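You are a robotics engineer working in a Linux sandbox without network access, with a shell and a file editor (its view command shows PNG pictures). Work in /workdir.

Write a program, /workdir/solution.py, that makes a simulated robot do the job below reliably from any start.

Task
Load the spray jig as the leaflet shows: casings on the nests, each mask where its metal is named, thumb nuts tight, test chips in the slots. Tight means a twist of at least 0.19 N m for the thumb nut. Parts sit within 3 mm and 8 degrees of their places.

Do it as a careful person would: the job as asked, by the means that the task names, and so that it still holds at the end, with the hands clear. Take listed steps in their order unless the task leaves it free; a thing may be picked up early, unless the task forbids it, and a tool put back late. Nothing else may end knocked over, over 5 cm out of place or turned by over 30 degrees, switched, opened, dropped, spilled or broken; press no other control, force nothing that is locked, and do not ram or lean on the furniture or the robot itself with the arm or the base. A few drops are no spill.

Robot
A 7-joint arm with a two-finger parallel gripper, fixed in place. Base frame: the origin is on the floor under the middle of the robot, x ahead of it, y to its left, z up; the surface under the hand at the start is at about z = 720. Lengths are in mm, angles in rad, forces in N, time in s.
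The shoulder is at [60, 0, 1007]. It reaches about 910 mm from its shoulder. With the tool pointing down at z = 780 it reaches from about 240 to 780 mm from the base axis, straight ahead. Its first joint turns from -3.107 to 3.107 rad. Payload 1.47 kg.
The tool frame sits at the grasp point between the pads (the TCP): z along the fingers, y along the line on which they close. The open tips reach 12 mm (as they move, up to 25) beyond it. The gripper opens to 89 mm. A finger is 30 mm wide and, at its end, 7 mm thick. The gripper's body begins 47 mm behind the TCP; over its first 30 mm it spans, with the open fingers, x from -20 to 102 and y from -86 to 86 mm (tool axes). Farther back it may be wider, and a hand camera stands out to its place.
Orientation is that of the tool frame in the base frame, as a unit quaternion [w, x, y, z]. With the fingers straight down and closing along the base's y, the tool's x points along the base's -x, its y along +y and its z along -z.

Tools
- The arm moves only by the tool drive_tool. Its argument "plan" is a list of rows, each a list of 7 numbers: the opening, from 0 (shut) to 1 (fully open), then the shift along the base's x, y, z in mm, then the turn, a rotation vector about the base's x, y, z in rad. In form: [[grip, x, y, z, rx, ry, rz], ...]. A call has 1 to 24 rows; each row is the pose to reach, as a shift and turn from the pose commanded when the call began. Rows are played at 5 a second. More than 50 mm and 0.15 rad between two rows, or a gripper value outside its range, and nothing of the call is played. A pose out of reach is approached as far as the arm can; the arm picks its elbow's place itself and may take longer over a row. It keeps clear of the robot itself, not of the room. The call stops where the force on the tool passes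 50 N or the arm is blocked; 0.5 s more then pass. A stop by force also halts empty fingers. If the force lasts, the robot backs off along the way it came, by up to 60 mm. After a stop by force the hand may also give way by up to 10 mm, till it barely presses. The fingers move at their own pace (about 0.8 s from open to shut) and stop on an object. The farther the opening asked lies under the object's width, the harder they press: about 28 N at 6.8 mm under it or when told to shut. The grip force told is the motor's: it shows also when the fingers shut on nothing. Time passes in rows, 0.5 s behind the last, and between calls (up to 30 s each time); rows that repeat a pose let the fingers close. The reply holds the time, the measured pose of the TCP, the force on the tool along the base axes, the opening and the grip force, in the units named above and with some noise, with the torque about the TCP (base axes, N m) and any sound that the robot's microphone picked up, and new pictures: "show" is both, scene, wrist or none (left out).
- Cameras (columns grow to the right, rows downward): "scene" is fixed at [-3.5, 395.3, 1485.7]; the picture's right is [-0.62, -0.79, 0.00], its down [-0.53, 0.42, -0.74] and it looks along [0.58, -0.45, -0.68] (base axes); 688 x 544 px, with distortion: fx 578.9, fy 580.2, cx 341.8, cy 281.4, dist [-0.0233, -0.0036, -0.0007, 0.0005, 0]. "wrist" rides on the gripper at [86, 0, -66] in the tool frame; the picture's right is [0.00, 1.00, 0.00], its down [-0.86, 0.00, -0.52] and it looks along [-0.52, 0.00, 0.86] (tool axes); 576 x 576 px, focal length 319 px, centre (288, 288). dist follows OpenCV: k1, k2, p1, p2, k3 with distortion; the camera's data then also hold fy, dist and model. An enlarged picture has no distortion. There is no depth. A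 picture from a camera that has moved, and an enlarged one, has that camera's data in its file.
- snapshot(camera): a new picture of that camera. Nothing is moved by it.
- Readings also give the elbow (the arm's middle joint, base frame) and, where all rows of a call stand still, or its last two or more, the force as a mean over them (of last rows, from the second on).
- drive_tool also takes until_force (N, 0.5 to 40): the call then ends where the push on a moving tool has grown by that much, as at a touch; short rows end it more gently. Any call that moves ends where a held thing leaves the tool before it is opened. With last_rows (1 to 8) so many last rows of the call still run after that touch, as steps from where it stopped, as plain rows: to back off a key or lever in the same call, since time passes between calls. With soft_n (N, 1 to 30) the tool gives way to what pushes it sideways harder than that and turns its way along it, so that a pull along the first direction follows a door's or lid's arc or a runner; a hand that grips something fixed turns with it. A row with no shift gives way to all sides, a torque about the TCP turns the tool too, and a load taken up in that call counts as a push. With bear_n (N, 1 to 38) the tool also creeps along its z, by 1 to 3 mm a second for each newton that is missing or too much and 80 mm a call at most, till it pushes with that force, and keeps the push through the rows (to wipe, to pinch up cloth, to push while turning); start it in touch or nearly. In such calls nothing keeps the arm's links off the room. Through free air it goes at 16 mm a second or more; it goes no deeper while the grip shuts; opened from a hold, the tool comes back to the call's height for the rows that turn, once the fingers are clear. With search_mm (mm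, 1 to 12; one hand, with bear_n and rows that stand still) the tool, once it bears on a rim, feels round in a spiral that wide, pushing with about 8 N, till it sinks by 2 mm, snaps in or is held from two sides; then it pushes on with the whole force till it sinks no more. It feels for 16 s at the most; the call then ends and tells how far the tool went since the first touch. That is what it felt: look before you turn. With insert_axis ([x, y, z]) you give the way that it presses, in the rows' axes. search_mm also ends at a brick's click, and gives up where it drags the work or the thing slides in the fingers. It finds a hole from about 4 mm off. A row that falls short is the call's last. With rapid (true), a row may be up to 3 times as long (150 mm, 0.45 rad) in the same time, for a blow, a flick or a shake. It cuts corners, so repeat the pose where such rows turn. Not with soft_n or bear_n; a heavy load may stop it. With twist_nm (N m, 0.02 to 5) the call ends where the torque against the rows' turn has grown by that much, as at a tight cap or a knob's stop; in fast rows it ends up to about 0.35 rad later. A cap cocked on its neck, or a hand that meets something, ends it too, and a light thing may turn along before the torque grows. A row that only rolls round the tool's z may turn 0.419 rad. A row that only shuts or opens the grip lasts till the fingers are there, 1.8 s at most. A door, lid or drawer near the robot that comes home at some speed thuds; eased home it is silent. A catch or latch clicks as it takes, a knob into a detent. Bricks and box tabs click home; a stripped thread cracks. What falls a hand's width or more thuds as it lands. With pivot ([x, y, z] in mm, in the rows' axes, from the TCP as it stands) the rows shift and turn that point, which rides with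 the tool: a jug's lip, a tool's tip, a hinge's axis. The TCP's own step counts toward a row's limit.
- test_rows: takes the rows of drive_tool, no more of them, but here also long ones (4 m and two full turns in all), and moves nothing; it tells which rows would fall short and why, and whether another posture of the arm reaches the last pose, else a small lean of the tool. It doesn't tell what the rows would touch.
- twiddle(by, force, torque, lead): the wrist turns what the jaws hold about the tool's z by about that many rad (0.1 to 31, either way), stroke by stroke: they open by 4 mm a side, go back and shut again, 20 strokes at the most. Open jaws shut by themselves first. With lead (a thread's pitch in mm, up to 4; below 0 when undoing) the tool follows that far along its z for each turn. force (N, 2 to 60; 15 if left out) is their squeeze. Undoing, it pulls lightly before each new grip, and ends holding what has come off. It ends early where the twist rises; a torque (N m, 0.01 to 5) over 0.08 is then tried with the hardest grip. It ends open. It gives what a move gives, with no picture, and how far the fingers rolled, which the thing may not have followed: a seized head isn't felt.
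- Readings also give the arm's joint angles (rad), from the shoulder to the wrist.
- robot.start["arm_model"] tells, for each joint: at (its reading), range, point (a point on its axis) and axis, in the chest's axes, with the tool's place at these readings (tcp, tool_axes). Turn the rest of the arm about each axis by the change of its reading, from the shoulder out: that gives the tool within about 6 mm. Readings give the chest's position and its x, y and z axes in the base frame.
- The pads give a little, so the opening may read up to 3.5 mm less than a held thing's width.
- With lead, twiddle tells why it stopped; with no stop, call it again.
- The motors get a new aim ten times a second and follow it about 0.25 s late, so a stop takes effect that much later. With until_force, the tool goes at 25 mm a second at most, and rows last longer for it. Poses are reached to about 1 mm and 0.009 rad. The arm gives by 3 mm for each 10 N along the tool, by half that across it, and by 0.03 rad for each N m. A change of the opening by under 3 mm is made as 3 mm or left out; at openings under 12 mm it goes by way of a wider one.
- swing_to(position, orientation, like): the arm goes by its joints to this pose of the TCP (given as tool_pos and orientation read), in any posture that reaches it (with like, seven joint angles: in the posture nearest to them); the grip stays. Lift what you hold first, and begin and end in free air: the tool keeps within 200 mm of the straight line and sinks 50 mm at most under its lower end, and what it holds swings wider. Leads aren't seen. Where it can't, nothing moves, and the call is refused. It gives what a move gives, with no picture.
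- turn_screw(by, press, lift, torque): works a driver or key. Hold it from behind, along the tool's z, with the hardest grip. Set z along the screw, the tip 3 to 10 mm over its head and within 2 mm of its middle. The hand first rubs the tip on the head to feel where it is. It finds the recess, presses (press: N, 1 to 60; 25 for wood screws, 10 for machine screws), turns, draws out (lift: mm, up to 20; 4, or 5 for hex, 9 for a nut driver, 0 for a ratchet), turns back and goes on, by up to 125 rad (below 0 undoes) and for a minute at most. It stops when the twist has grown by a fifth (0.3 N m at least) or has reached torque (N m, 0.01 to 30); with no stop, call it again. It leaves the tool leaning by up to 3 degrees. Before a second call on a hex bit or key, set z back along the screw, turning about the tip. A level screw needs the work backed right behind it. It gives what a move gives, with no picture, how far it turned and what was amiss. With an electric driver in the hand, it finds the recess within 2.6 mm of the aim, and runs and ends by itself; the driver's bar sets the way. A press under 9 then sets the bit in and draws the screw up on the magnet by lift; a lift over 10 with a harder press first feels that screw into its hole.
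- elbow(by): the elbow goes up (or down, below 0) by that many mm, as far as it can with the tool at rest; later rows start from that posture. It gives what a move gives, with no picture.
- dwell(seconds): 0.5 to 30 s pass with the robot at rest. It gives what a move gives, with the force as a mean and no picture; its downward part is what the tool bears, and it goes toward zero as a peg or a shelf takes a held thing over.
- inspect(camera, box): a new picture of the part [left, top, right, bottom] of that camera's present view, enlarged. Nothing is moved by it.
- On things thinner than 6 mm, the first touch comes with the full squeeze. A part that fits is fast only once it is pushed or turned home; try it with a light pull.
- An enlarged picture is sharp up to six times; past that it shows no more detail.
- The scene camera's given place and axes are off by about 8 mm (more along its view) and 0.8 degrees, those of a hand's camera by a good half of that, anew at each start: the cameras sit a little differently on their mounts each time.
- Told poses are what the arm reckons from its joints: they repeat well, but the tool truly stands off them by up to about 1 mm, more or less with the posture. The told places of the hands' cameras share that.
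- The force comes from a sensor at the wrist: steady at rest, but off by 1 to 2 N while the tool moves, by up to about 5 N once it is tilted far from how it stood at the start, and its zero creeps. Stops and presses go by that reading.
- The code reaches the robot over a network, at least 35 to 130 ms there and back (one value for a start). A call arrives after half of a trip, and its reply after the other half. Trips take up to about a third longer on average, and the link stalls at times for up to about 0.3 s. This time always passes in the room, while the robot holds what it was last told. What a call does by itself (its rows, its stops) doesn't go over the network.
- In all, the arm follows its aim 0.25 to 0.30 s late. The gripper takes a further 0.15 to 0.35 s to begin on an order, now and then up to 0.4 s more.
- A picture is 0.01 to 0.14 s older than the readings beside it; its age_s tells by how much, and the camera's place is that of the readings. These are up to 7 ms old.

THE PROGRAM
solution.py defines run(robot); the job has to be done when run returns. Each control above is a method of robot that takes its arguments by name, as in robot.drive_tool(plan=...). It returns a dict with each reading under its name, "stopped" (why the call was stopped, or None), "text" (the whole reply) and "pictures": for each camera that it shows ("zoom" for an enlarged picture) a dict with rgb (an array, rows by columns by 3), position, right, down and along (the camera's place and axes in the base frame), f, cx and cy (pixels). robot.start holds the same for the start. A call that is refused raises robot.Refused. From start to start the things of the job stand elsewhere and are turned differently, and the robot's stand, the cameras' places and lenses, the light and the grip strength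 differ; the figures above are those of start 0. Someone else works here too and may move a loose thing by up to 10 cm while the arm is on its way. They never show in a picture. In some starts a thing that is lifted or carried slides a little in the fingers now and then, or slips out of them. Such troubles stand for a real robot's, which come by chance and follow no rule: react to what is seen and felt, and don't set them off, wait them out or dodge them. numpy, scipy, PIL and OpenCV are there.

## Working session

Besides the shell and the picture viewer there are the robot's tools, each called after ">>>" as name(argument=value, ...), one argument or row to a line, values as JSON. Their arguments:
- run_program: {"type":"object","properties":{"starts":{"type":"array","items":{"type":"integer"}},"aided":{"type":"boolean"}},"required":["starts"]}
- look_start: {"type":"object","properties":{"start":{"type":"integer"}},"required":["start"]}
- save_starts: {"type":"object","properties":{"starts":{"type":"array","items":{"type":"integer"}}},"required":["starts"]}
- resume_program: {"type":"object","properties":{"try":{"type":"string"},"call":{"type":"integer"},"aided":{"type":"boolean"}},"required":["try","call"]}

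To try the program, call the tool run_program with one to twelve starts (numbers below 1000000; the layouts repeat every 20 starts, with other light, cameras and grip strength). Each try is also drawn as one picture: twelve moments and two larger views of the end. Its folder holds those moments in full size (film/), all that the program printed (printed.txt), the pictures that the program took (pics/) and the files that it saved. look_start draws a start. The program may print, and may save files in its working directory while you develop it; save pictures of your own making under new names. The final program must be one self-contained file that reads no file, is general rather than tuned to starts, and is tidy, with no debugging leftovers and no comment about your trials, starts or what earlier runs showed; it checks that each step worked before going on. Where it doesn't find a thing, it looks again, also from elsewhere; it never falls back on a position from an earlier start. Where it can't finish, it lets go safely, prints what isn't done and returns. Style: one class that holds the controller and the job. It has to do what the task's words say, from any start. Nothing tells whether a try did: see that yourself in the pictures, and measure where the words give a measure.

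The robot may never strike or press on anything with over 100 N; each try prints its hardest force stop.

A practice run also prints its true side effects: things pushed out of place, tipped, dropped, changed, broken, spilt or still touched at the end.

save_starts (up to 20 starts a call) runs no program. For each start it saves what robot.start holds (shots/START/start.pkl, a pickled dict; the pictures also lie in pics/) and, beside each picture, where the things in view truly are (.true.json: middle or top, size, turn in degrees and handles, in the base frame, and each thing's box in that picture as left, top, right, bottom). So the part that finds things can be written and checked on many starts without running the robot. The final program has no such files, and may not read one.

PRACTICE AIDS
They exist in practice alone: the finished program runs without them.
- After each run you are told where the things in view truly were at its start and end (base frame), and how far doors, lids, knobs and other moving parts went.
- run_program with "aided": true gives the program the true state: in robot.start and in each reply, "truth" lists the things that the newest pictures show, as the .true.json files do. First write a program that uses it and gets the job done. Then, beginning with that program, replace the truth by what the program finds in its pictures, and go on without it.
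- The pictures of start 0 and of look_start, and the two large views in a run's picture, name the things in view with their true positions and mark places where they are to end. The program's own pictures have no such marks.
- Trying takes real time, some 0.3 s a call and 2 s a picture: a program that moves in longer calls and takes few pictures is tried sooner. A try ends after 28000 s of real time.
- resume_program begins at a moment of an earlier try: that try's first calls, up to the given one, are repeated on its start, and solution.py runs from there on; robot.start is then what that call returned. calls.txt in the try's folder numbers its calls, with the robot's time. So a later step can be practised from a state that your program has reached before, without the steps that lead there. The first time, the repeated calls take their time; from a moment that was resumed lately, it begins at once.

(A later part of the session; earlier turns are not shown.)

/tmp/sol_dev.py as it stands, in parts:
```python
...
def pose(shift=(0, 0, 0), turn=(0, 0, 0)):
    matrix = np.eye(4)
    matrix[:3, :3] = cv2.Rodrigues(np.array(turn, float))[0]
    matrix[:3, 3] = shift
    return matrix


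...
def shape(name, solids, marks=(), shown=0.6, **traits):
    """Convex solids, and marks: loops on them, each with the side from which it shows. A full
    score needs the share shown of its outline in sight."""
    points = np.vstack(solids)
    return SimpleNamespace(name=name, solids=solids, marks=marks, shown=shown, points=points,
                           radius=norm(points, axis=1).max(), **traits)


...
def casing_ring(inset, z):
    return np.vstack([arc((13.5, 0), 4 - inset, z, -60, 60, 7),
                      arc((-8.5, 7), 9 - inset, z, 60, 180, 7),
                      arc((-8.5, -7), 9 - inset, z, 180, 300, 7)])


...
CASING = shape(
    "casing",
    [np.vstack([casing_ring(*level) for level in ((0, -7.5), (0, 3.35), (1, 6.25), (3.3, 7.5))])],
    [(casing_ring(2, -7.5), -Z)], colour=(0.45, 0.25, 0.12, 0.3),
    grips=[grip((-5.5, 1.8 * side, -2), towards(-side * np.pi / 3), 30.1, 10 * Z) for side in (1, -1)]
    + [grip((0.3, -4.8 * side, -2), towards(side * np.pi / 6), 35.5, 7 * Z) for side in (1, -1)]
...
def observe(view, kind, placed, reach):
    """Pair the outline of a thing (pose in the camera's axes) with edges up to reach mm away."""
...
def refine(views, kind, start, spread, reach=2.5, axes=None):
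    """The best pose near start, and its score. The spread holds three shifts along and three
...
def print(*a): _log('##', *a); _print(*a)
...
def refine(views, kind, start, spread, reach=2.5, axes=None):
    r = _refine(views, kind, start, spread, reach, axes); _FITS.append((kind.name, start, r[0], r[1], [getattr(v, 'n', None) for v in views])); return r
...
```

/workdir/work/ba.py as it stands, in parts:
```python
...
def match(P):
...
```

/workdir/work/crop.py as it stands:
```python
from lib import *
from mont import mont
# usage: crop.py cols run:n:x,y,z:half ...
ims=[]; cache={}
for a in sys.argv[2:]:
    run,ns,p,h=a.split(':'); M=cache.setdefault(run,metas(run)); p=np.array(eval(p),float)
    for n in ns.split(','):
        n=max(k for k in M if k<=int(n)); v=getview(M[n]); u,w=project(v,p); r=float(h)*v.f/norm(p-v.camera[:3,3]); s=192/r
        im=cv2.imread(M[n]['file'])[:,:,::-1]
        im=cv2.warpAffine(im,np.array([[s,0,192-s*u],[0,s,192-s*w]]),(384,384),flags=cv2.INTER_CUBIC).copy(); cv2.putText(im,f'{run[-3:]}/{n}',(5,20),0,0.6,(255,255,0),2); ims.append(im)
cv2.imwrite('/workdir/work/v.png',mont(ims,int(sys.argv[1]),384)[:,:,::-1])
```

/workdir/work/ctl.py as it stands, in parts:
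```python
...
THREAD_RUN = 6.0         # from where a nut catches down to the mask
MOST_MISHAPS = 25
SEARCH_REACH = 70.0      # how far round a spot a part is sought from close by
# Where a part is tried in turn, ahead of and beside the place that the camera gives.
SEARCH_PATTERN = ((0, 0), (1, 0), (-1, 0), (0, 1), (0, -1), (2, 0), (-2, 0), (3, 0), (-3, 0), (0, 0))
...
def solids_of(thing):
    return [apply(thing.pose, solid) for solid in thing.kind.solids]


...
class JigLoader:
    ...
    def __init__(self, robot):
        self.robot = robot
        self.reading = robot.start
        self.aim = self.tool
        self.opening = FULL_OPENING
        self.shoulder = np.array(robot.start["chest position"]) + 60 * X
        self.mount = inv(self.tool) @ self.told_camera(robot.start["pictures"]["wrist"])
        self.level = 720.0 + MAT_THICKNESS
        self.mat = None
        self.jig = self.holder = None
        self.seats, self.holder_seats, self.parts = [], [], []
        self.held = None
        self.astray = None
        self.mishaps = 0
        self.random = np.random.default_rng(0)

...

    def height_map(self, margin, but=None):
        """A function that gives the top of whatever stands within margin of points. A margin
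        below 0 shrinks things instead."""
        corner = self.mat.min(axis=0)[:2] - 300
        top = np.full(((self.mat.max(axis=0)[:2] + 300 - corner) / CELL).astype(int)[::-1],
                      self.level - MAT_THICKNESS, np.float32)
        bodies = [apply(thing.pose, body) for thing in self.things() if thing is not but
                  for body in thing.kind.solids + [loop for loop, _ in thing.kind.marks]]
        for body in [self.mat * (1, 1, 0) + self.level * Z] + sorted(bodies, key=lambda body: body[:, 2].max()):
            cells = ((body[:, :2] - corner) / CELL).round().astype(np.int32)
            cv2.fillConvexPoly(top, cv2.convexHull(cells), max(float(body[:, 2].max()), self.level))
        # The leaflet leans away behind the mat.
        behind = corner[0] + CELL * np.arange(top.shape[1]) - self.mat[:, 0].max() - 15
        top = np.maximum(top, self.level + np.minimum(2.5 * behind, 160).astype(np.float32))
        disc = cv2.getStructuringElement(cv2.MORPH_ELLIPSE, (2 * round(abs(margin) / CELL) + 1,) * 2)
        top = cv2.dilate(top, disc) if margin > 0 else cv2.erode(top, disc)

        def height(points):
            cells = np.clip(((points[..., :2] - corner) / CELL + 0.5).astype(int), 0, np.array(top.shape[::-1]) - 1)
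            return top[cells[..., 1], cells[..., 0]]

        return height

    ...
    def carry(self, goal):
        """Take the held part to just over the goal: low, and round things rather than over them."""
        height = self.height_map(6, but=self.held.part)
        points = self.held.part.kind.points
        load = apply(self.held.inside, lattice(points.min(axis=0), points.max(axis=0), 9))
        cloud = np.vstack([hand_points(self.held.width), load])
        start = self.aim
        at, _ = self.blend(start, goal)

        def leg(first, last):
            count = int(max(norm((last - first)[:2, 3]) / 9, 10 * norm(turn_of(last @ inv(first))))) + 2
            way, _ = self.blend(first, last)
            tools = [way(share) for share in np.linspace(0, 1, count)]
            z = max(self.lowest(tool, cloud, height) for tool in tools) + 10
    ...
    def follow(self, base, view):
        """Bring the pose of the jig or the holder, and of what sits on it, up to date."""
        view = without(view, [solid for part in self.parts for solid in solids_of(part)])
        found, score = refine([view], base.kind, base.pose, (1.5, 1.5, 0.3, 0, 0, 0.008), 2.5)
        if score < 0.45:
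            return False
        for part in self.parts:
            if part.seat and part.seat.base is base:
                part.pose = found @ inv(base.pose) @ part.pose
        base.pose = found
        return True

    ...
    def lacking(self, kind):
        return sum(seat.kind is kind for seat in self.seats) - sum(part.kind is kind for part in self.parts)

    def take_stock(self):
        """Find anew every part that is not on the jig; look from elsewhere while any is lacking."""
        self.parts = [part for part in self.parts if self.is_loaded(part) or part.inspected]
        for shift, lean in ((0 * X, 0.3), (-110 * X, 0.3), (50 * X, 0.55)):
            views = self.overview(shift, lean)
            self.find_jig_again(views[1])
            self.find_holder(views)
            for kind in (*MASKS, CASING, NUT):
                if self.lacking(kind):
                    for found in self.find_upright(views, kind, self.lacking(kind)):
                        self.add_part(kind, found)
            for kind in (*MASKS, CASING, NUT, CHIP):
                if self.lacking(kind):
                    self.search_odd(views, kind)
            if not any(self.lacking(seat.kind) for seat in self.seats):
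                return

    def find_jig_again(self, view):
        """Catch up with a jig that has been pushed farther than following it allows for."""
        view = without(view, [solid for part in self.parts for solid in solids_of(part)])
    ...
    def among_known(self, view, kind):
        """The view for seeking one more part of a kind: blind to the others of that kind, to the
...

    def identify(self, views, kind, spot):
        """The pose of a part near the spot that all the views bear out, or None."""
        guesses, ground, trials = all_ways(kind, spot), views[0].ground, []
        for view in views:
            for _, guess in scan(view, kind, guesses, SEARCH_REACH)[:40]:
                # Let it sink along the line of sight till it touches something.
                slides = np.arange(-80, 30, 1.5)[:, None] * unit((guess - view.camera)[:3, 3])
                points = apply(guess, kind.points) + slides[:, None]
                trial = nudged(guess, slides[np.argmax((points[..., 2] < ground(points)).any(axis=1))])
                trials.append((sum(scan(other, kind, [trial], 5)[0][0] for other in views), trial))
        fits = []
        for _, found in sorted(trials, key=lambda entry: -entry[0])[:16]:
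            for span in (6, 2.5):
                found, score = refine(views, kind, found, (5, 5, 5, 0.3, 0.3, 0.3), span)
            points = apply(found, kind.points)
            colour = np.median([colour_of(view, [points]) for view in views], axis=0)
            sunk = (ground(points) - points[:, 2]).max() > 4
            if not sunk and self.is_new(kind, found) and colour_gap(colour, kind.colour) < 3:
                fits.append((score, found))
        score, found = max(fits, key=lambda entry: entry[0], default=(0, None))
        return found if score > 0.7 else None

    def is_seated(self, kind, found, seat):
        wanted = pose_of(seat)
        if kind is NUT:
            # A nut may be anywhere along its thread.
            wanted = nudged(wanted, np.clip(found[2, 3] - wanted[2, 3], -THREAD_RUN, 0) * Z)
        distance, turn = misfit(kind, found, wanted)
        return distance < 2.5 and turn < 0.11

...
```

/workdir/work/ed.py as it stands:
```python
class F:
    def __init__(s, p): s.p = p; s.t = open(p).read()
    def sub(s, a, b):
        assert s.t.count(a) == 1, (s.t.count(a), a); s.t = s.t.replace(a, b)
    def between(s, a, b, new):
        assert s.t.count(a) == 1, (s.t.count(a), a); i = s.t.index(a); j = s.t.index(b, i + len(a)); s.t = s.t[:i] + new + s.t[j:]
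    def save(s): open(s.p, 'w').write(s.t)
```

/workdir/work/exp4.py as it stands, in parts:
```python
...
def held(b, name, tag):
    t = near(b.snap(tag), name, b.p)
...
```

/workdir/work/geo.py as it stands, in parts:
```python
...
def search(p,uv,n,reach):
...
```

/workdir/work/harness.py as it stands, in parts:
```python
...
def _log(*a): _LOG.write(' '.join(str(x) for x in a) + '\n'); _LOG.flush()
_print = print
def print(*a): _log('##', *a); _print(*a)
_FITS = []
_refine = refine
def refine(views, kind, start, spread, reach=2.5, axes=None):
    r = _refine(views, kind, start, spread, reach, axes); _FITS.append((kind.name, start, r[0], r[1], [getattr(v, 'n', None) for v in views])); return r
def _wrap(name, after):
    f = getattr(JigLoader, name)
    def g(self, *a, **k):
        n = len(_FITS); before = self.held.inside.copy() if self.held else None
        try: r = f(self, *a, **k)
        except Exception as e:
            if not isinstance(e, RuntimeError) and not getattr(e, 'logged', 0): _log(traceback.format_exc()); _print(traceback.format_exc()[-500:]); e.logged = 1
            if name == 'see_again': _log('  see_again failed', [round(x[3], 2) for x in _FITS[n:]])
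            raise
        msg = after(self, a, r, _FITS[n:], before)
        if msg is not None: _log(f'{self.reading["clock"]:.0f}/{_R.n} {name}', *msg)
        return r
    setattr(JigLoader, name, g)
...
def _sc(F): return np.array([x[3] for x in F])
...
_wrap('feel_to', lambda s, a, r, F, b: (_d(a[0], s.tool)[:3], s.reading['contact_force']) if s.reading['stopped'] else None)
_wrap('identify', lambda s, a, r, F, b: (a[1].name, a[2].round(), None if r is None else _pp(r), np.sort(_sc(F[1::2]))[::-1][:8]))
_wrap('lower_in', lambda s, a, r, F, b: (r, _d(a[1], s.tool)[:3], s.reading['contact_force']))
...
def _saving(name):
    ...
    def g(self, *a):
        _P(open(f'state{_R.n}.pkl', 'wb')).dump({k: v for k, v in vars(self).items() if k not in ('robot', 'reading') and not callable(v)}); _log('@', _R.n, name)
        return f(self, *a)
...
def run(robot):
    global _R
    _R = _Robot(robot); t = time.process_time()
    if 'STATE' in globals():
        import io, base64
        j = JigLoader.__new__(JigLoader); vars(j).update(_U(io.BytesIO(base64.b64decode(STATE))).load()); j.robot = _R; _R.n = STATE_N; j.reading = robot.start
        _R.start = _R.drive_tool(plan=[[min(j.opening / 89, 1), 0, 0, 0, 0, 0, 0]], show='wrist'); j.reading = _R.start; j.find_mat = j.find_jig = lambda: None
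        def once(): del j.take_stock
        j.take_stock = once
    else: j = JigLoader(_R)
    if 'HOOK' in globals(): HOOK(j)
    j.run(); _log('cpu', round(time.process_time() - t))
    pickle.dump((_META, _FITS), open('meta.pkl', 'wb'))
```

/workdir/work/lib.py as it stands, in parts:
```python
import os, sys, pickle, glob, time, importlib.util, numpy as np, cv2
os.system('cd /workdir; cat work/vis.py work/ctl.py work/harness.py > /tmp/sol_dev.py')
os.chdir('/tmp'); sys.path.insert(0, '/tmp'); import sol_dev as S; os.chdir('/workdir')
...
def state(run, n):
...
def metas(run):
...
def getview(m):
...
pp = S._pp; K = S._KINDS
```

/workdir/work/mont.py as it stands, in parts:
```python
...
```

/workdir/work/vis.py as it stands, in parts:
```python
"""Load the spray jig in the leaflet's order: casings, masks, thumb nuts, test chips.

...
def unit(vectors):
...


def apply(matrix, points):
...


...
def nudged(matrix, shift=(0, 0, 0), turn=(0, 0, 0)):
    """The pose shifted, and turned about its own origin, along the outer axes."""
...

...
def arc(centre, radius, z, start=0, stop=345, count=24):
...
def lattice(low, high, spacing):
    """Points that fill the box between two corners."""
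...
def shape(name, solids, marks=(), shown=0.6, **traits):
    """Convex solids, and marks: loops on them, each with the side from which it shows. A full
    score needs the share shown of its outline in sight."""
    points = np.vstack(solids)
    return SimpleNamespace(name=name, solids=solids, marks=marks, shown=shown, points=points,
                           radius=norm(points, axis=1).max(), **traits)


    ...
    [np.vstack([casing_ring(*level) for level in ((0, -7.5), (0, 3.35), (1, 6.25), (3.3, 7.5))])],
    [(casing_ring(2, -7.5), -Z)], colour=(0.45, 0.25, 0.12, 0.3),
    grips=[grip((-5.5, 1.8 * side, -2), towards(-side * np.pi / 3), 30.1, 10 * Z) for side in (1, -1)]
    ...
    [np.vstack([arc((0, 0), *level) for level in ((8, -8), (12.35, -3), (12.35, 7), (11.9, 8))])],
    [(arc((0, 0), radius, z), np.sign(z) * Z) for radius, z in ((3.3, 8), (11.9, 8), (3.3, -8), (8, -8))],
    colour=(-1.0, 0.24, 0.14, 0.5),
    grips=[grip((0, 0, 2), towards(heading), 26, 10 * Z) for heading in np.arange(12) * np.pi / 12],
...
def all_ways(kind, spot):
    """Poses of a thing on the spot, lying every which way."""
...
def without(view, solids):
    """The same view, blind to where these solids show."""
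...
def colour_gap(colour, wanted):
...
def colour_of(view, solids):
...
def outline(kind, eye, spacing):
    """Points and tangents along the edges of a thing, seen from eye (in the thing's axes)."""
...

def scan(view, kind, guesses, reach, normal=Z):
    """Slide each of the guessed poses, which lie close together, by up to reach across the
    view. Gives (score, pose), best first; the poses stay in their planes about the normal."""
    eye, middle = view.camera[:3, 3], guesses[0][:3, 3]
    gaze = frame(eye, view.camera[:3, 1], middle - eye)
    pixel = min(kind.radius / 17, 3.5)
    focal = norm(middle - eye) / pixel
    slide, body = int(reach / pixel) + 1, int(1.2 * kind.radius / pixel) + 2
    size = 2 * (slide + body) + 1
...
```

```bash
cd /workdir && f() { echo == $1; grep "FORCED\|plan \|identify\|push_clear\|Trying\|catch" runs/025_start$1/log.txt | sed -n "$2p" | cut -c1-200 | sed 's/test chip/chip/; s/head.lean//; s/thumb //; s/  */ /g; s/Trying again: the//'; }; f 102 4,24; f 106 4,48
```

```text
== 102
149/98 plan chip [510.3 229.9 750.2 0. 0. 90.8] -> [ 630.2 -242.1 759.6 0. 0. -0. ] w 24 [ 0. 0. 12.] in [-0. -0. 28.9] [(0.01, -0.0), (-1.57, -0.0)]
FORCED chip [571.7 -64.4 789.6 -4.3 -0.1 71.1]
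## Trying again: forced drop
181/118 identify chip [572. -64. 737.] [ 546.5 -53.2 735.8 107. 4.5 -104.6] [0.99 0.99 0.99 0.99 0.99 0.99 0.99 0.99]
187/120 plan chip [ 546.5 -53.2 735.8 107. 4.5 -104.6] -> [ 629.9 32.2 759.3 -180. 0. -179.9] w 24 [ 0. 0. -12.] in [ 2.8 -0. 31.6] [(-0.26, -0.4), (-1.57, 0.87)]
FORCED chip [597.5 13.6 784.4 135.3 -0.5 -99.5]
## Trying again: forced drop
219/141 identify chip [598. 14. 737.] [609.1 12.8 748.7 -90. 69.1 89.3] [0.9 0.9 0.9 0.9 0.89 0.89 0.88 0.88]
239/148 push_clear [516.9 51.3 749.2 -90. 69.1 89.3] [ 556.7 33.9 785.4 -180. -0.1 -22.5]
##  chip had to be pushed clear to be gripped
253/157 identify chip [517. 51. 737.] None [0.44 0.41 0.32 0.31 0.31 0.3 0.27 0.26]
305/171 identify chip [ 470. -478. 737.] [ 461.1 -467.9 744.7 -67.7 89.1 -157.5] [0.82 0.8 0.73 0.73 0.73 0.71 0.7 0.7 ]
325/178 push_clear [ 415.3 -421.7 745.2 -67.7 89.1 -157.5] [ 440.8 -448.4 757.3 179.8 -0.1 -44.9]
##  chip had to be pushed clear to be gripped
340/187 identify chip [ 415. -422. 737.] [ 456.6 -452.5 740.7 -88.1 -79.3 178. ] [0.73 0.72 0.72 0.71 0.71 0.68 0.67 0.67]
360/194 push_clear [ 417.5 -492. 740.5 -88.1 -79.3 178. ] [ 440.4 -469.6 754.2 179.9 -0. -44.9]
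##  chip had to be pushed clear to be gripped
375/203 identify chip [ 418. -492. 737.] [ 456.7 -484.9 739.9 91.2 79.6 1.2] [0.72 0.72 0.72 0.72 0.72 0.72 0.72 0.71]
382/205 plan chip [509.7 280.2 750.1 0. 0. 89.6] -> [ 629.9 -241.9 759.1 0. 0. -0.1] w 24 [ 0. 0. 12.] in [ 0. 0. 28.9] [(-0.01, -0.0), (-1.57, -0.0)]
FORCED chip [ 624.7 -105.2 796.1 -10. 0.4 69.9]
## Trying again: forced drop
== 106
##  steel mask does not sit right
163/107 plan nut [ 539.2 -314.8 735.8 0. 0. -2.4] -> [ 629.6 -190.2 773.3 0. 0. -0.2] w 26 [0. 0. 2.] in [ 0. 0. 20.8] [(-0.57, -0.0), (-0.53, -0.0)]
FORCED nut [659.2 -56.6 790.3 -11.1 -18.9 9.5]
## Trying again: forced drop
196/128 identify nut [659. -57. 738.] [668.4 -63.4 750.2 90.3 85.8 6.6] [0.86 0.86 0.85 0.85 0.85 0.84 0.76 0.71]
211/135 push_clear [728.7 -64.1 750.9 90.3 90. 6.7] [ 692.7 -64.1 763.9 -179.7 -0.1 -0.3]
##  nut had to be pushed clear to be gripped
226/144 identify nut [729. -64. 738.] [722.9 -63.9 740.3 88.7 68.9 -1.9] [0.88 0.88 0.87 0.87 0.87 0.87 0.87 0.87]
230/146 plan nut [722.9 -63.9 740.3 88.7 68.9 -1.9] -> [661. 96.4 735.8 0. 0. 0. ] w 26 [0. 0. 2.] in [-10.9 0. 24.5] [(-1.58, -0.32), (-0.26, 1.24)]
##  nut was set down to be gripped anew
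279/177 identify nut [661. 96. 738.] [ 661. 96.4 736.6 -1.6 -1.3 -145.7] [0.96 0.96 0.96 0.96 0.96 0.96 0.96 0.96]
284/179 plan nut [ 661.2 96.2 735.8 -0. -0. -145.8] -> [ 629.8 -190.1 773.8 0. 0. -150.1] w 26 [0. 0. 2.] in [-0. 0. 21.8] [(0.07, -0.0), (-0.0, 0.0)]
FORCED nut [ 583.9 -43.5 784.6 1.2 3.2 -121.5]
## Trying again: forced drop
326/206 identify nut [584. -43. 738.] [587.6 -30.8 768. -1.2 0.3 128.8] [0.95 0.95 0.95 0.95 0.95 0.95 0.95 0.95]
330/208 plan nut [587.5 -30.8 767.5 -0. 0. 127.3] -> [ 629.6 -189.8 773.8 0. 0. 119.8] w 26 [0. 0. 2.] in [ 0. -0. 21.8] [(-0.14, -0.0), (-0.26, -0.0)]
362/232 catch_thread True [ -0.38 -0.67 21.49 -153.41 92.83 0.18] [3.6, -2.2, -5.1]
365/234 plan nut [ 539.1 -376.9 735.8 0. 0. 0.4] -> [ 630.7 -105.2 774.2 0. 0. -0.3] w 26 [0. 0. 2.] in [ 0. -0. 20.8] [(-0.52, -0.0), (-0.53, -0.0)]
##  nut slipped out of the fingers
399/256 identify nut [551. -91. 738.] [519.4 -80.3 732.3 0.5 -0.3 151. ] [0.91 0.91 0.91 0.91 0.9 0.9 0.9 0.9 ]
402/258 plan nut [519.4 -80.3 732.3 0.5 -0.3 151. ] -> [630.4 -20. 773.8 0. 0. 149.9] w 26 [0. 0. 2.] in [-0. 0. 22.8] [(0.02, -0.0), (-0.0, 0.01)]
438/284 catch_thread False [ -1.16 -0.15 16.41 179.33 -5.19 3.23] [0.1, -0.6, 0.5]
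452/294 catch_thread False [ -1.41 -0.15 15.39 179.62 -0.59 3.59] [0.3, -0.7, 0.2]
466/304 catch_thread False [ -2.17 0.18 15.84 179.01 -0.17 5.37] [0.2, -0.1, 0.5]
479/314 catch_thread False [ -1.71 0.32 14.79 179.15 -1.6 4.12] [0.7, -0.4, 0.1]
493/324 catch_thread False [ -1.74 -0.48 14.65 179.44 -4.32 4.49] [0.1, 0.1, 0.1]
507/334 catch_thread False [ 0.12 0.09 22.08 179.37 -6.44 4.85] [0.6, -0.7, 0.4]
521/344 catch_thread False [ -0.98 1.22 15.47 178.89 -3.72 3.94] [0.4, -0.7, 0.4]
535/354 catch_thread False [ 1.42 -0.12 21.79 179.06 -10.53 4.85] [0.4, -0.3, 0.4]
549/364 catch_thread False [ -4.65 0.27 23.37 179.53 -8.07 4.85] [0.0, -0.3, 0.2]
562/374 catch_thread False [ -0.7 -0.43 16.24 179.64 -8.13 5.04] [0.3, -0.3, 0.3]
##  nut does not go into its place
588/390 identify nut [517. -23. 738.] [516.7 -22.9 732.6 -1.3 1. 58.2] [0.94 0.94 0.94 0.94 0.94 0.94 0.94 0.94]
593/392 plan nut [516.7 -22.9 732.6 -1.3 1. 58.2] -> [630.4 -19.9 773.7 0. 0. 89.8] w 26 [0. 0. 2.] in [ 0.1 0. 21.8] [(-1.08, -0.0), (-0.53, -0.03)]
630/418 catch_thread False [ -0.65 -0.26 15.24 173.32 -44.92 3.94] [0.3, -0.1, 0.5]
644/428 catch_thread False [ -0.93 0.02 14.34 171.72 -48.92 5.37] [0.2, -0.4, 0.2]
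658/438 catch_thread False [ -2.8 0.79 22.08 173.04 -43.74 7.15] [0.1, -0.6, 0.4]
672/448 catch_thread False [ 0.12 1.52 20.69 171.32 -49.72 6.61] [-0.1, -0.6, 0.4]
686/458 catch_thread False [ -2.2 0.31 22.7 171.07 -51.33 6.98] [0.1, -0.3, 0.2]
700/468 catch_thread False [ -0.25 -0.42 15.63 169.29 -55.42 7.49] [0.2, -0.1, 0.1]
714/478 catch_thread False [ -2.71 1.63 22.58 164.81 -65.15 7.28] [0.3, -0.5, 0.3]
728/488 catch_thread False [ 0.85 -0.83 23.08 164.21 -67.18 8.37] [0.2, -0.3, -0.3]
742/498 catch_thread False [ -3.82 3.52 22.96 164.53 -66.08 8.18] [0.3, -0.6, 0.1]
756/508 catch_thread False [ -0.13 0.48 16.32 164.89 -65.57 7.48] [0.3, -0.7, 0.2]
##  nut does not go into its place
```

```bash
cd /workdir/work && cat > t7.py <<'E'
from lib import *
cases=(('025_start105',(88,90,92),(716,-14.3,735.3),3),('025_start110',(52,54,56),(549.8,-184.3,735.6),63),('025_start111',(91,93,95),(730.6,-41,735.1),32),('025_start108',(46,48,50),(550,-191.3,735.2),58.8))
for run,ns,p,yaw in cases:
    M=metas(run); views=[getview(M[k]) for k in ns]; T=pose(p,np.radians(yaw)*Z)@pose(turn=np.pi*X); out=[]
    for inset in (1.6,2,2.3,2.6,2.9,3.2):
        k=S.shape('casing',CASING.solids,[(casing_ring(inset,-7.5),-Z),(casing_ring(0,-7.5),-Z)])
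        f,s=refine(views,k,T,(3,3,3,.1,.1,.1),2); f,s=refine(views,k,f,(3,3,3,.1,.1,.1),1)
        k2=S.shape('casing',[casing_ring(inset,-7.5)]); k3=S.shape('casing',[casing_ring(0,-7.5)])
        g=[np.median(np.concatenate([(lambda o:o.gap*np.sign(((o.uv-o.uv.mean(0))*o.across).sum(1)))(observe(v,kk,inv(v.camera)@f,1.0)) for v in views])) for kk in (k2,k3)]
        out.append('%.1f: %.2f z%.1f g%.2f,%.2f'%(inset,s,f[2,3],*g))
    print(' | '.join(out))
E
python3 t7.py; python3 crop.py 4 025_start106:252,254,256,262:519,-80,736:25 025_start103:187,189,191,193:587,-5,753:75;  grep "FORCED\|identify\|Trying\|sits False" ../runs/025_start103/log.txt | head -8 | cut -c1-150
```

```text
1.6: 0.79 z735.3 g-0.69,0.24 | 2.0: 0.89 z735.2 g-0.20,0.35 | 2.3: 0.90 z735.3 g0.10,0.32 | 2.6: 0.85 z735.5 g0.33,0.25 | 2.9: 0.80 z735.9 g0.42,0.15 | 3.2: 0.76 z736.4 g0.69,0.11
1.6: 0.88 z736.0 g-0.67,0.12 | 2.0: 0.95 z735.9 g-0.27,0.15 | 2.3: 0.95 z736.0 g-0.02,0.11 | 2.6: 0.94 z736.1 g0.23,0.06 | 2.9: 0.90 z736.2 g0.51,0.05 | 3.2: 0.85 z736.2 g0.78,0.06
FORCED copper mask [589.8  -1.3 788.7   0.2 -12.  -19.9]
## Trying again: forced drop
269/188 identify copper mask [590.  -1. 737.] None [0.95 0.94 0.94 0.94 0.94 0.94 0.94 0.49]
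307/204 identify copper mask [585.   2. 737.] None [0.96 0.96 0.96 0.96 0.95 0.95 0.95 0.5 ]
334/216 identify copper mask [581.  -3. 737.] None [0.97 0.97 0.97 0.97 0.97 0.97 0.97 0.96]
362/228 identify copper mask [587.  -1. 737.] None [0.94 0.94 0.94 0.94 0.94 0.94 0.94 0.5 ]
369/230 sits False [ 0.12  0.3   0.12 -0.21  0.11  1.68] [0.37]
## Trying again: a casing is off its placeTraceback (most recent call last):
  File "/workdir/work/t7.py", line 4, in <module>
    M=metas(run); views=[getview(M[k]) for k in ns]; T=pose(p,np.radians(yaw)*Z)@pose(turn=np.pi*X); out=[]
                                 ~^^^
KeyError: 93
```

View /workdir/work/v.png

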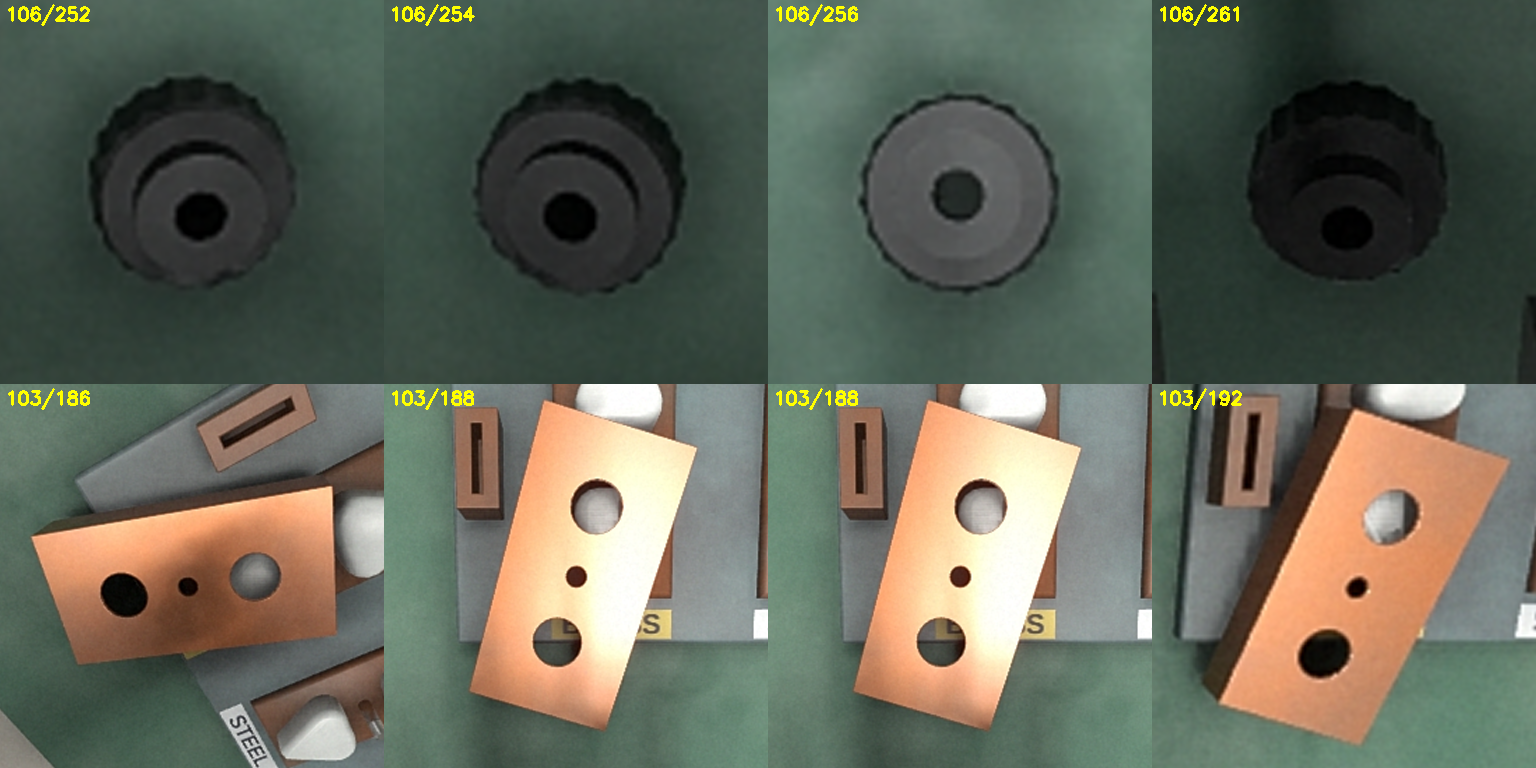

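```bash
cd /workdir && python3 - <<'E'
import sys; sys.path.insert(0,'work')
from ed import F
v=F('work/vis.py')
v.sub("[(casing_ring(2, -7.5), -Z)]","[(casing_ring(inset, -7.5), -Z) for inset in (0, 2.3)]")
v.sub('''    [(arc((0, 0), radius, z), np.sign(z) * Z) for radius, z in ((3.3, 8), (11.9, 8), (3.3, -8), (8, -8))],''',
'''    [(arc((0, 0), radius, z), np.sign(z) * Z)
     for radius, z in ((3.3, 8), (11.9, 8), (3.3, -8), (7.8, -8), (11.9, -3))],''')
v.sub('''    return SimpleNamespace(name=name, solids=solids, marks=marks, shown=shown, points=points,
                           radius=norm(points, axis=1).max(), **traits)''','''    return SimpleNamespace(name=name, solids=solids, marks=marks, shown=shown, points=points,
                           body=lattice(points.min(axis=0), points.max(axis=0), 9),
                           radius=norm(points, axis=1).max(), **traits)''')
v.sub('''def scan(view, kind''','''def evidence(views, kind, placed, score):
    """How much speaks for a pose with this score: more, the more edges it accounts for."""
    edges = sum(len(outline(kind, apply(inv(placed), view.camera[:3, 3]), 2)[0]) for view in views)
    return (score - 0.67) * edges


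def scan(view, kind''')
v.save()
c=F('work/ctl.py')
c.sub('''        points = self.held.part.kind.points
        load = apply(self.held.inside, lattice(points.min(axis=0), points.max(axis=0), 9))
''','''        load = apply(self.held.inside, self.held.part.kind.body)
''')
c.between('    def identify(','    def is_seated(','''    def identify(self, views, kind, spot):
        """The pose of a part near the spot that all the views bear out, or None."""
        guesses, ground, support = all_ways(kind, spot), views[0].ground, self.height_map(2)

        def sunk_in(view, guess):
            slides = np.arange(-80, 30, 1.5)[:, None] * unit((guess - view.camera)[:3, 3])
            points = apply(guess, kind.points) + slides[:, None]
            return nudged(guess, slides[np.argmax((points[..., 2] < ground(points)).any(axis=1))])

        def fitted(found):
            for span in (6, 2.5, 1.5):
                found, score = refine(views, kind, found, (5, 5, 5, 0.3, 0.3, 0.3), span)
            # It neither sinks in nor floats, has the right colour and was not there from the first.
            points, body = apply(found, kind.points), apply(found, kind.body)
            unrest = max((ground(points) - points[:, 2]).max(), (body[:, 2] - support(body)).min())
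            colour = np.median([colour_of(view, [points]) for view in views], axis=0)
            before = max([refine([view], kind, found, (1, 1, 0, 0, 0, 0.02), 1.5)[1] for view in self.bare] + [0])
            score -= 0.04 * max(unrest - 2, 0) + (colour_gap(colour, kind.colour) > 3) + max(before - 0.45, 0)
            return SimpleNamespace(pose=found, score=score, merit=evidence(views, kind, found, score))

        trials = [sunk_in(view, guess) for view in views
                  for _, guess in scan(view, kind, guesses, SEARCH_REACH)[:40]]
        trials.sort(key=lambda trial: -sum(scan(view, kind, [trial], 5)[0][0] for view in views))
        fits = sorted(map(fitted, trials[:20]), key=lambda fit: -fit.score)
        fits += [fitted(sunk_in(views[-1], fit.pose @ TURNED_OVER)) for fit in fits[:3]]
        best = max(fits, key=lambda fit: fit.merit)
        return best.pose if best.score > 0.7 else None

''')
c.sub("        self.held = None\n        self.astray = None\n","        self.bare = []\n        self.held = None\n        self.astray = None\n")
c.sub('''            if not any(self.lacking(seat.kind) for seat in self.seats):
                return
''','''            if not any(self.lacking(seat.kind) for seat in self.seats):
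                # The first pictures, less the parts, tell later on what only looks like a part.
                self.bare = self.bare or [without(view, self.part_solids()) for view in views]
                return
''')
c.sub('''    def height_map(self''','''    def part_solids(self):
        return [solid for part in self.parts for solid in solids_of(part)]

    def height_map(self''')
c.t=c.t.replace("without(view, [solid for part in self.parts for solid in solids_of(part)])","without(view, self.part_solids())")
c.sub("MOST_MISHAPS = 25\n","MOST_MISHAPS = 25\nTURNED_OVER = pose(turn=np.pi * X)\n")
c.save()
h=F('work/harness.py')
h.sub("np.sort(_sc(F[1::2]))[::-1][:8]))","np.array(sorted({round(x, 2) for x in _EV[-23:]})[::-1][:6])))")
h.sub("def _wrap(name","_EV = []; _EP = []; _evidence = evidence\ndef evidence(views, kind, placed, score): _EV.append(float(score)); _EP.append(placed); return _evidence(views, kind, placed, score)\ndef _wrap(name")
h.sub("def print(*a): _log('##', *a); _print(*a)","def print(*a):\n    _log('##', *a)\n    if not (globals().get('QUIET') and str(a[0]).startswith('Trying')): _print(*a)")
h.sub("if k not in ('robot', 'reading') and not callable(v)}","if k not in ('robot', 'reading', 'bare') and not callable(v)}")
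h.sub("j.robot = _R; _R.n = STATE_N;","j.bare = []; j.robot = _R; _R.n = STATE_N;")
h.save()
E
cat > work/t8.py <<'E'
from lib import *
import re
from multiprocessing import Pool
def cases(run,limit):
    out=[]
    for l in open(f'runs/{run}/log.txt'):
        m=re.match(r'\d+/(\d+) identify (.*?) \[(.*?)\] (None|\[.*?\])',l)
        if m: out.append((run,int(m[1]),m[2],[float(x) for x in m[3].split()],m[4]))
    return [out[i] for i in limit if i<len(out)] if limit else out
def go(c):
    run,n,kind,spot,old=c; kind=K[kind]; M=metas(run); ks=sorted(M); ns=[k for k in ks if k<=n][-3:]
    sts=sorted(int(re.search(r'state(\d+)',f)[1]) for f in glob.glob(f'runs/{run}/state*.pkl'))
    j=state(run,sts[0]); j.bare=[]
    for k in ks[:3]:
        m=dict(M[k]); m['camera']=m['tool']@j.mount; j.bare.append(without(getview(m),j.part_solids()))
    j.parts=[SimpleNamespace(kind=K[a],pose=b,seat=None) for a,b in M[n]['parts']]; j.jig.pose=M[n]['jig']
    t=time.time(); views=[j.among_known(getview(M[k]),kind) for k in ns]; S._EV.clear(); S._EP.clear()
    r=j.identify(views,kind,np.array(spot,float)); ev=np.array(S._EV); up=np.array([p[2,2] for p in S._EP])
    o=lambda m: ev[m].max() if m.any() else 0
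    return f'{run[-3:]}/{n} {kind.name[:6]} old {" ".join(old.split())[:40]:40s} new {"None" if r is None else " ".join("%.0f"%x for x in pp(r)):26s} up {o(up>.7):.2f} side {o(abs(up)<=.7):.2f} down {o(up<-.7):.2f} {time.time()-t:.0f}s'
if __name__=='__main__':
    cs=[]
    for a in sys.argv[1:]:
        run,idx=a.split(':'); cs+=cases(run,eval('['+idx+']'))
    with Pool(2) as p:
        for l in p.imap(go,cs): print(l)
E
cd work && OMP_NUM_THREADS=1 python3 t8.py 025_start100:0,1,2,3,4 025_start101:0,1,2,3,4,5 025_start102:0,1,2,3,4,5,6,7 025_start103:0,1 025_start104:0,1,2 025_start105:0,1,2 025_start106:0,1,2,3,4,5,6,7,8,9,10 025_start107:0,1,2,3,5 025_start108:0,1,4 025_start109:0,1,2 025_start110:1,2,3 025_start111:0,1 2>&1 | grep -v -i "gimbal\|msg ="
```

```text
100/120 test c old [ 542.3 -44.1 734.5 -72.9 0.9 -106.9]    new 542 -44 734 -73 1 -107     up 0.00 side 0.99 down 0.00 6s
100/139 test c old [ 539.9 -43.5 730.7 -89.4 1.2 -109.2]    new 540 -44 731 -91 -1 71      up 0.00 side 0.99 down 0.00 8s
100/162 test c old [ 553.9 23.3 737.7 -106.7 -15. 49.7]     new 554 23 738 -107 -15 50     up 0.00 side 0.99 down 0.00 6s
100/185 test c old [ 638.3 -124.9 764.4 101.4 -15.7 47.4]   new 638 -125 764 -79 -16 47    up 0.24 side 0.86 down -0.04 7s
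100/262 test c old [ 539.7 -196.4 730.4 -91.4 2. 81.3]      new 540 -196 730 -91 2 81      up 0.00 side 0.99 down 0.00 5s
101/50 casing old None                                     new None                       up 0.65 side 0.37 down 0.26 7s
101/64 casing old [584.3 221.2 735. -1.3 -1. 175. ]        new 584 221 735 -1 -1 175      up 1.00 side 0.00 down 0.61 6s
101/71 casing old None                                     new None                       up 0.00 side 0.57 down 0.00 7s
101/77 casing old [ 580.2 -186. 749.3 -30. 16.5 116.3]     new None                       up 0.00 side 0.30 down 0.00 10s
101/124 casing old [ 649.2 -55.3 749.7 -16.5 9.2 -163.9]    new 649 -54 746 166 8 -163     up 0.89 side 0.00 down 0.96 9s
101/216 casing old [503.5 -17.3 739.2 -5. 0.7 120. ]        new 504 -17 734 179 0 120      up 0.80 side 0.00 down 0.94 6s
102/118 test c old [ 546.5 -53.2 735.8 107. 4.5 -104.6]     new 546 -53 736 107 4 -105     up 0.00 side 0.99 down 0.00 6s
102/141 test c old [609.1 12.8 748.7 -90. 69.1 89.3]        new 609 13 749 90 69 90        up 0.00 side 0.89 down 0.00 6s
102/157 test c old None                                     new None                       up 0.25 side 0.25 down -0.29 5s
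102/171 test c old [ 461.1 -467.9 744.7 -67.7 89.1 -157.5]  new 462 -467 739 90 82 -0      up 0.00 side 0.71 down 0.00 9s
102/187 test c old [ 456.6 -452.5 740.7 -88.1 -79.3 178. ]  new 470 -440 733 -94 42 -4     up 0.00 side 0.80 down 0.00 5s
102/203 test c old [ 456.7 -484.9 739.9 91.2 79.6 1.2]      new 457 -471 740 90 -80 180    up 0.00 side 0.73 down 0.00 6s
102/225 test c old None                                     new None                       up -1.29 side -0.51 down -1.39 5s
102/241 test c old None                                     new None                       up 0.00 side 0.38 down 0.30 5s
103/188 copper old None                                     new 586 -5 753 1 6 163         up 0.95 side 0.00 down 0.48 7s
103/204 copper old None                                     new 587 -5 752 -1 -6 -17       up 0.96 side 0.00 down 0.51 8s
104/33 casing old [585.6 220. 736.5 0.9 1.8 175.9]         new 586 220 736 1 2 176        up 0.98 side 0.00 down 0.60 12s
104/115 casing old [639.8 217.6 735.9 0.3 -0.7 24.5]        new 640 218 736 0 -1 24        up 0.97 side 0.00 down 0.63 9s
104/211 copper old None                                     new 657 -199 758 1 -12 166     up 0.95 side 0.00 down 0.50 7s
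105/50 casing old [671. -40.7 752.2 -1.6 -25.4 134.9]      new 671 -41 752 -2 -25 135     up 0.98 side 0.00 down 0.37 7s
105/92 casing old [716. -14.3 739.4 1.4 -0.4 3. ]          new 716 -14 735 179 -0 3       up 0.77 side 0.00 down 0.90 9s
105/182 casing old [ 508.3 -189.5 740.7 -11.6 -5.2 -22.5]   new 508 -190 735 179 0 -22     up 0.86 side 0.00 down 0.92 6s
106/128 thumb  old [668.4 -63.4 750.2 90.3 85.8 6.6]        new 669 -63 750 90 83 6        up 0.60 side 0.85 down 0.56 6s
106/144 thumb  old [722.9 -63.9 740.3 88.7 68.9 -1.9]       new 723 -64 740 -87 81 -178    up 0.00 side 0.89 down 0.00 4s
106/177 thumb  old [ 661. 96.4 736.6 -1.6 -1.3 -145.7]      new 661 96 737 0 2 -28         up 0.96 side 0.00 down 0.61 5s
106/206 thumb  old [587.6 -30.8 768. -1.2 0.3 128.8]        new 588 -31 768 0 -1 22        up 0.95 side 0.00 down 0.62 8s
106/256 thumb  old [519.4 -80.3 732.3 0.5 -0.3 151. ]       new 519 -80 736 180 -1 35      up 0.85 side 0.00 down 0.89 4s
106/390 thumb  old [516.7 -22.9 732.6 -1.3 1. 58.2]         new 517 -23 736 -180 -0 114    up 0.89 side 0.00 down 0.89 5s
106/524 thumb  old [517. -22.3 733.1 0.9 -5.4 62.6]         new 516 -23 736 -178 1 54      up 0.86 side 0.00 down 0.88 5s
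106/660 thumb  old [661.1 -85.9 768.4 -0.2 0.4 47.6]        new 661 -86 768 0 -1 -102      up 0.97 side 0.61 down 0.68 5s
106/670 thumb  old [ 622.2 -17.3 772.3 -179.8 29. 159.7]    new 622 -17 772 176 28 150     up 0.76 side 0.00 down 0.80 5s
106/718 thumb  old [517.4 -22.7 739.2 -90.1 73.5 -89.8]     new 517 -23 739 90 70 91       up 0.00 side 0.84 down 0.00 6s
106/747 thumb  old [516.7 -23.6 737.8 3.3 -0.2 -64.1]       new 517 -24 738 -3 -1 102      up 0.96 side 0.00 down 0.58 6s
107/50 casing old [ 549.2 -195.7 738.2 1.3 -0.1 69.4]      new 549 -196 735 -179 1 70     up 0.98 side 0.00 down 0.98 10s
107/77 casing old [ 503.8 -189.8 735.2 -179.2 1.5 30. ]    new 504 -190 735 179 1 30      up 0.93 side 0.00 down 0.96 7s
107/92 casing old [ 497.7 -211.9 739.9 -0.9 -2.8 8.1]      new 498 -212 736 179 -0 8      up 0.91 side 0.00 down 0.99 9s
107/196 casing old [ 507.5 -192.3 740.1 -0.1 -3.6 -0.6]     new 508 -192 736 180 -0 -1     up 0.91 side 0.00 down 0.99 7s
107/225 casing old [ 522. -120.9 735.3 179.5 -0.8 -12.7]    new 522 -121 735 180 1 -13     up 0.94 side 0.00 down 0.98 6s
108/50 casing old [ 550. -191.3 739.3 0.6 -2.6 58.8]       new 550 -191 736 -178 -1 59    up 0.93 side 0.00 down 0.97 6s
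108/137 casing old [ 506.8 -189.7 739.8 -1.1 -1.4 0.1]      new 507 -190 736 179 -0 0      up 0.95 side 0.00 down 0.98 7s
108/274 casing old [ 424.4 -241.1 726.5 177.7 -0.7 -59.7]   new 424 -241 726 178 3 -60     up 0.77 side 0.00 down 0.91 7s
109/35 casing old [584.6 219.7 735.8 -0.5 1.6 175.7]       new 585 220 736 -1 2 176       up 0.99 side 0.00 down 0.63 7s
109/56 casing old [671.4 -44.9 749.4 3.7 -9.6 86.4]        new 671 -45 749 4 -10 86       up 0.97 side 0.00 down 0.57 7s
109/99 casing old [ 717.3 -21.9 735.1 -178.8 -0.6 -4.3]    new 717 -22 735 180 -2 -4      up 0.79 side 0.00 down 0.93 7s
110/56 casing old [ 549.8 -184.3 739.1 0.8 -1.6 63. ]      new 550 -184 736 -178 1 63     up 0.93 side 0.00 down 0.97 7s
110/121 casing old [ 505.6 -191.6 740.5 4.6 0.3 30.1]       new 506 -192 736 -178 1 30     up 0.80 side 0.00 down 0.94 7s
110/226 casing old [ 510.3 -108. 740.2 7.5 -0.4 30. ]       new 510 -108 736 -179 0 30     up 0.83 side 0.00 down 0.93 7s
111/50 casing old [730.6 -41. 739.3 -5. -0.4 32.1]         new 731 -41 735 179 -1 33      up 0.89 side 0.00 down 0.97 7s
111/160 casing old [ 511.6 -193. 740.6 1.2 -1.3 -2.6]       new 512 -193 736 180 -1 -3     up 0.85 side 0.00 down 0.96 7s
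```

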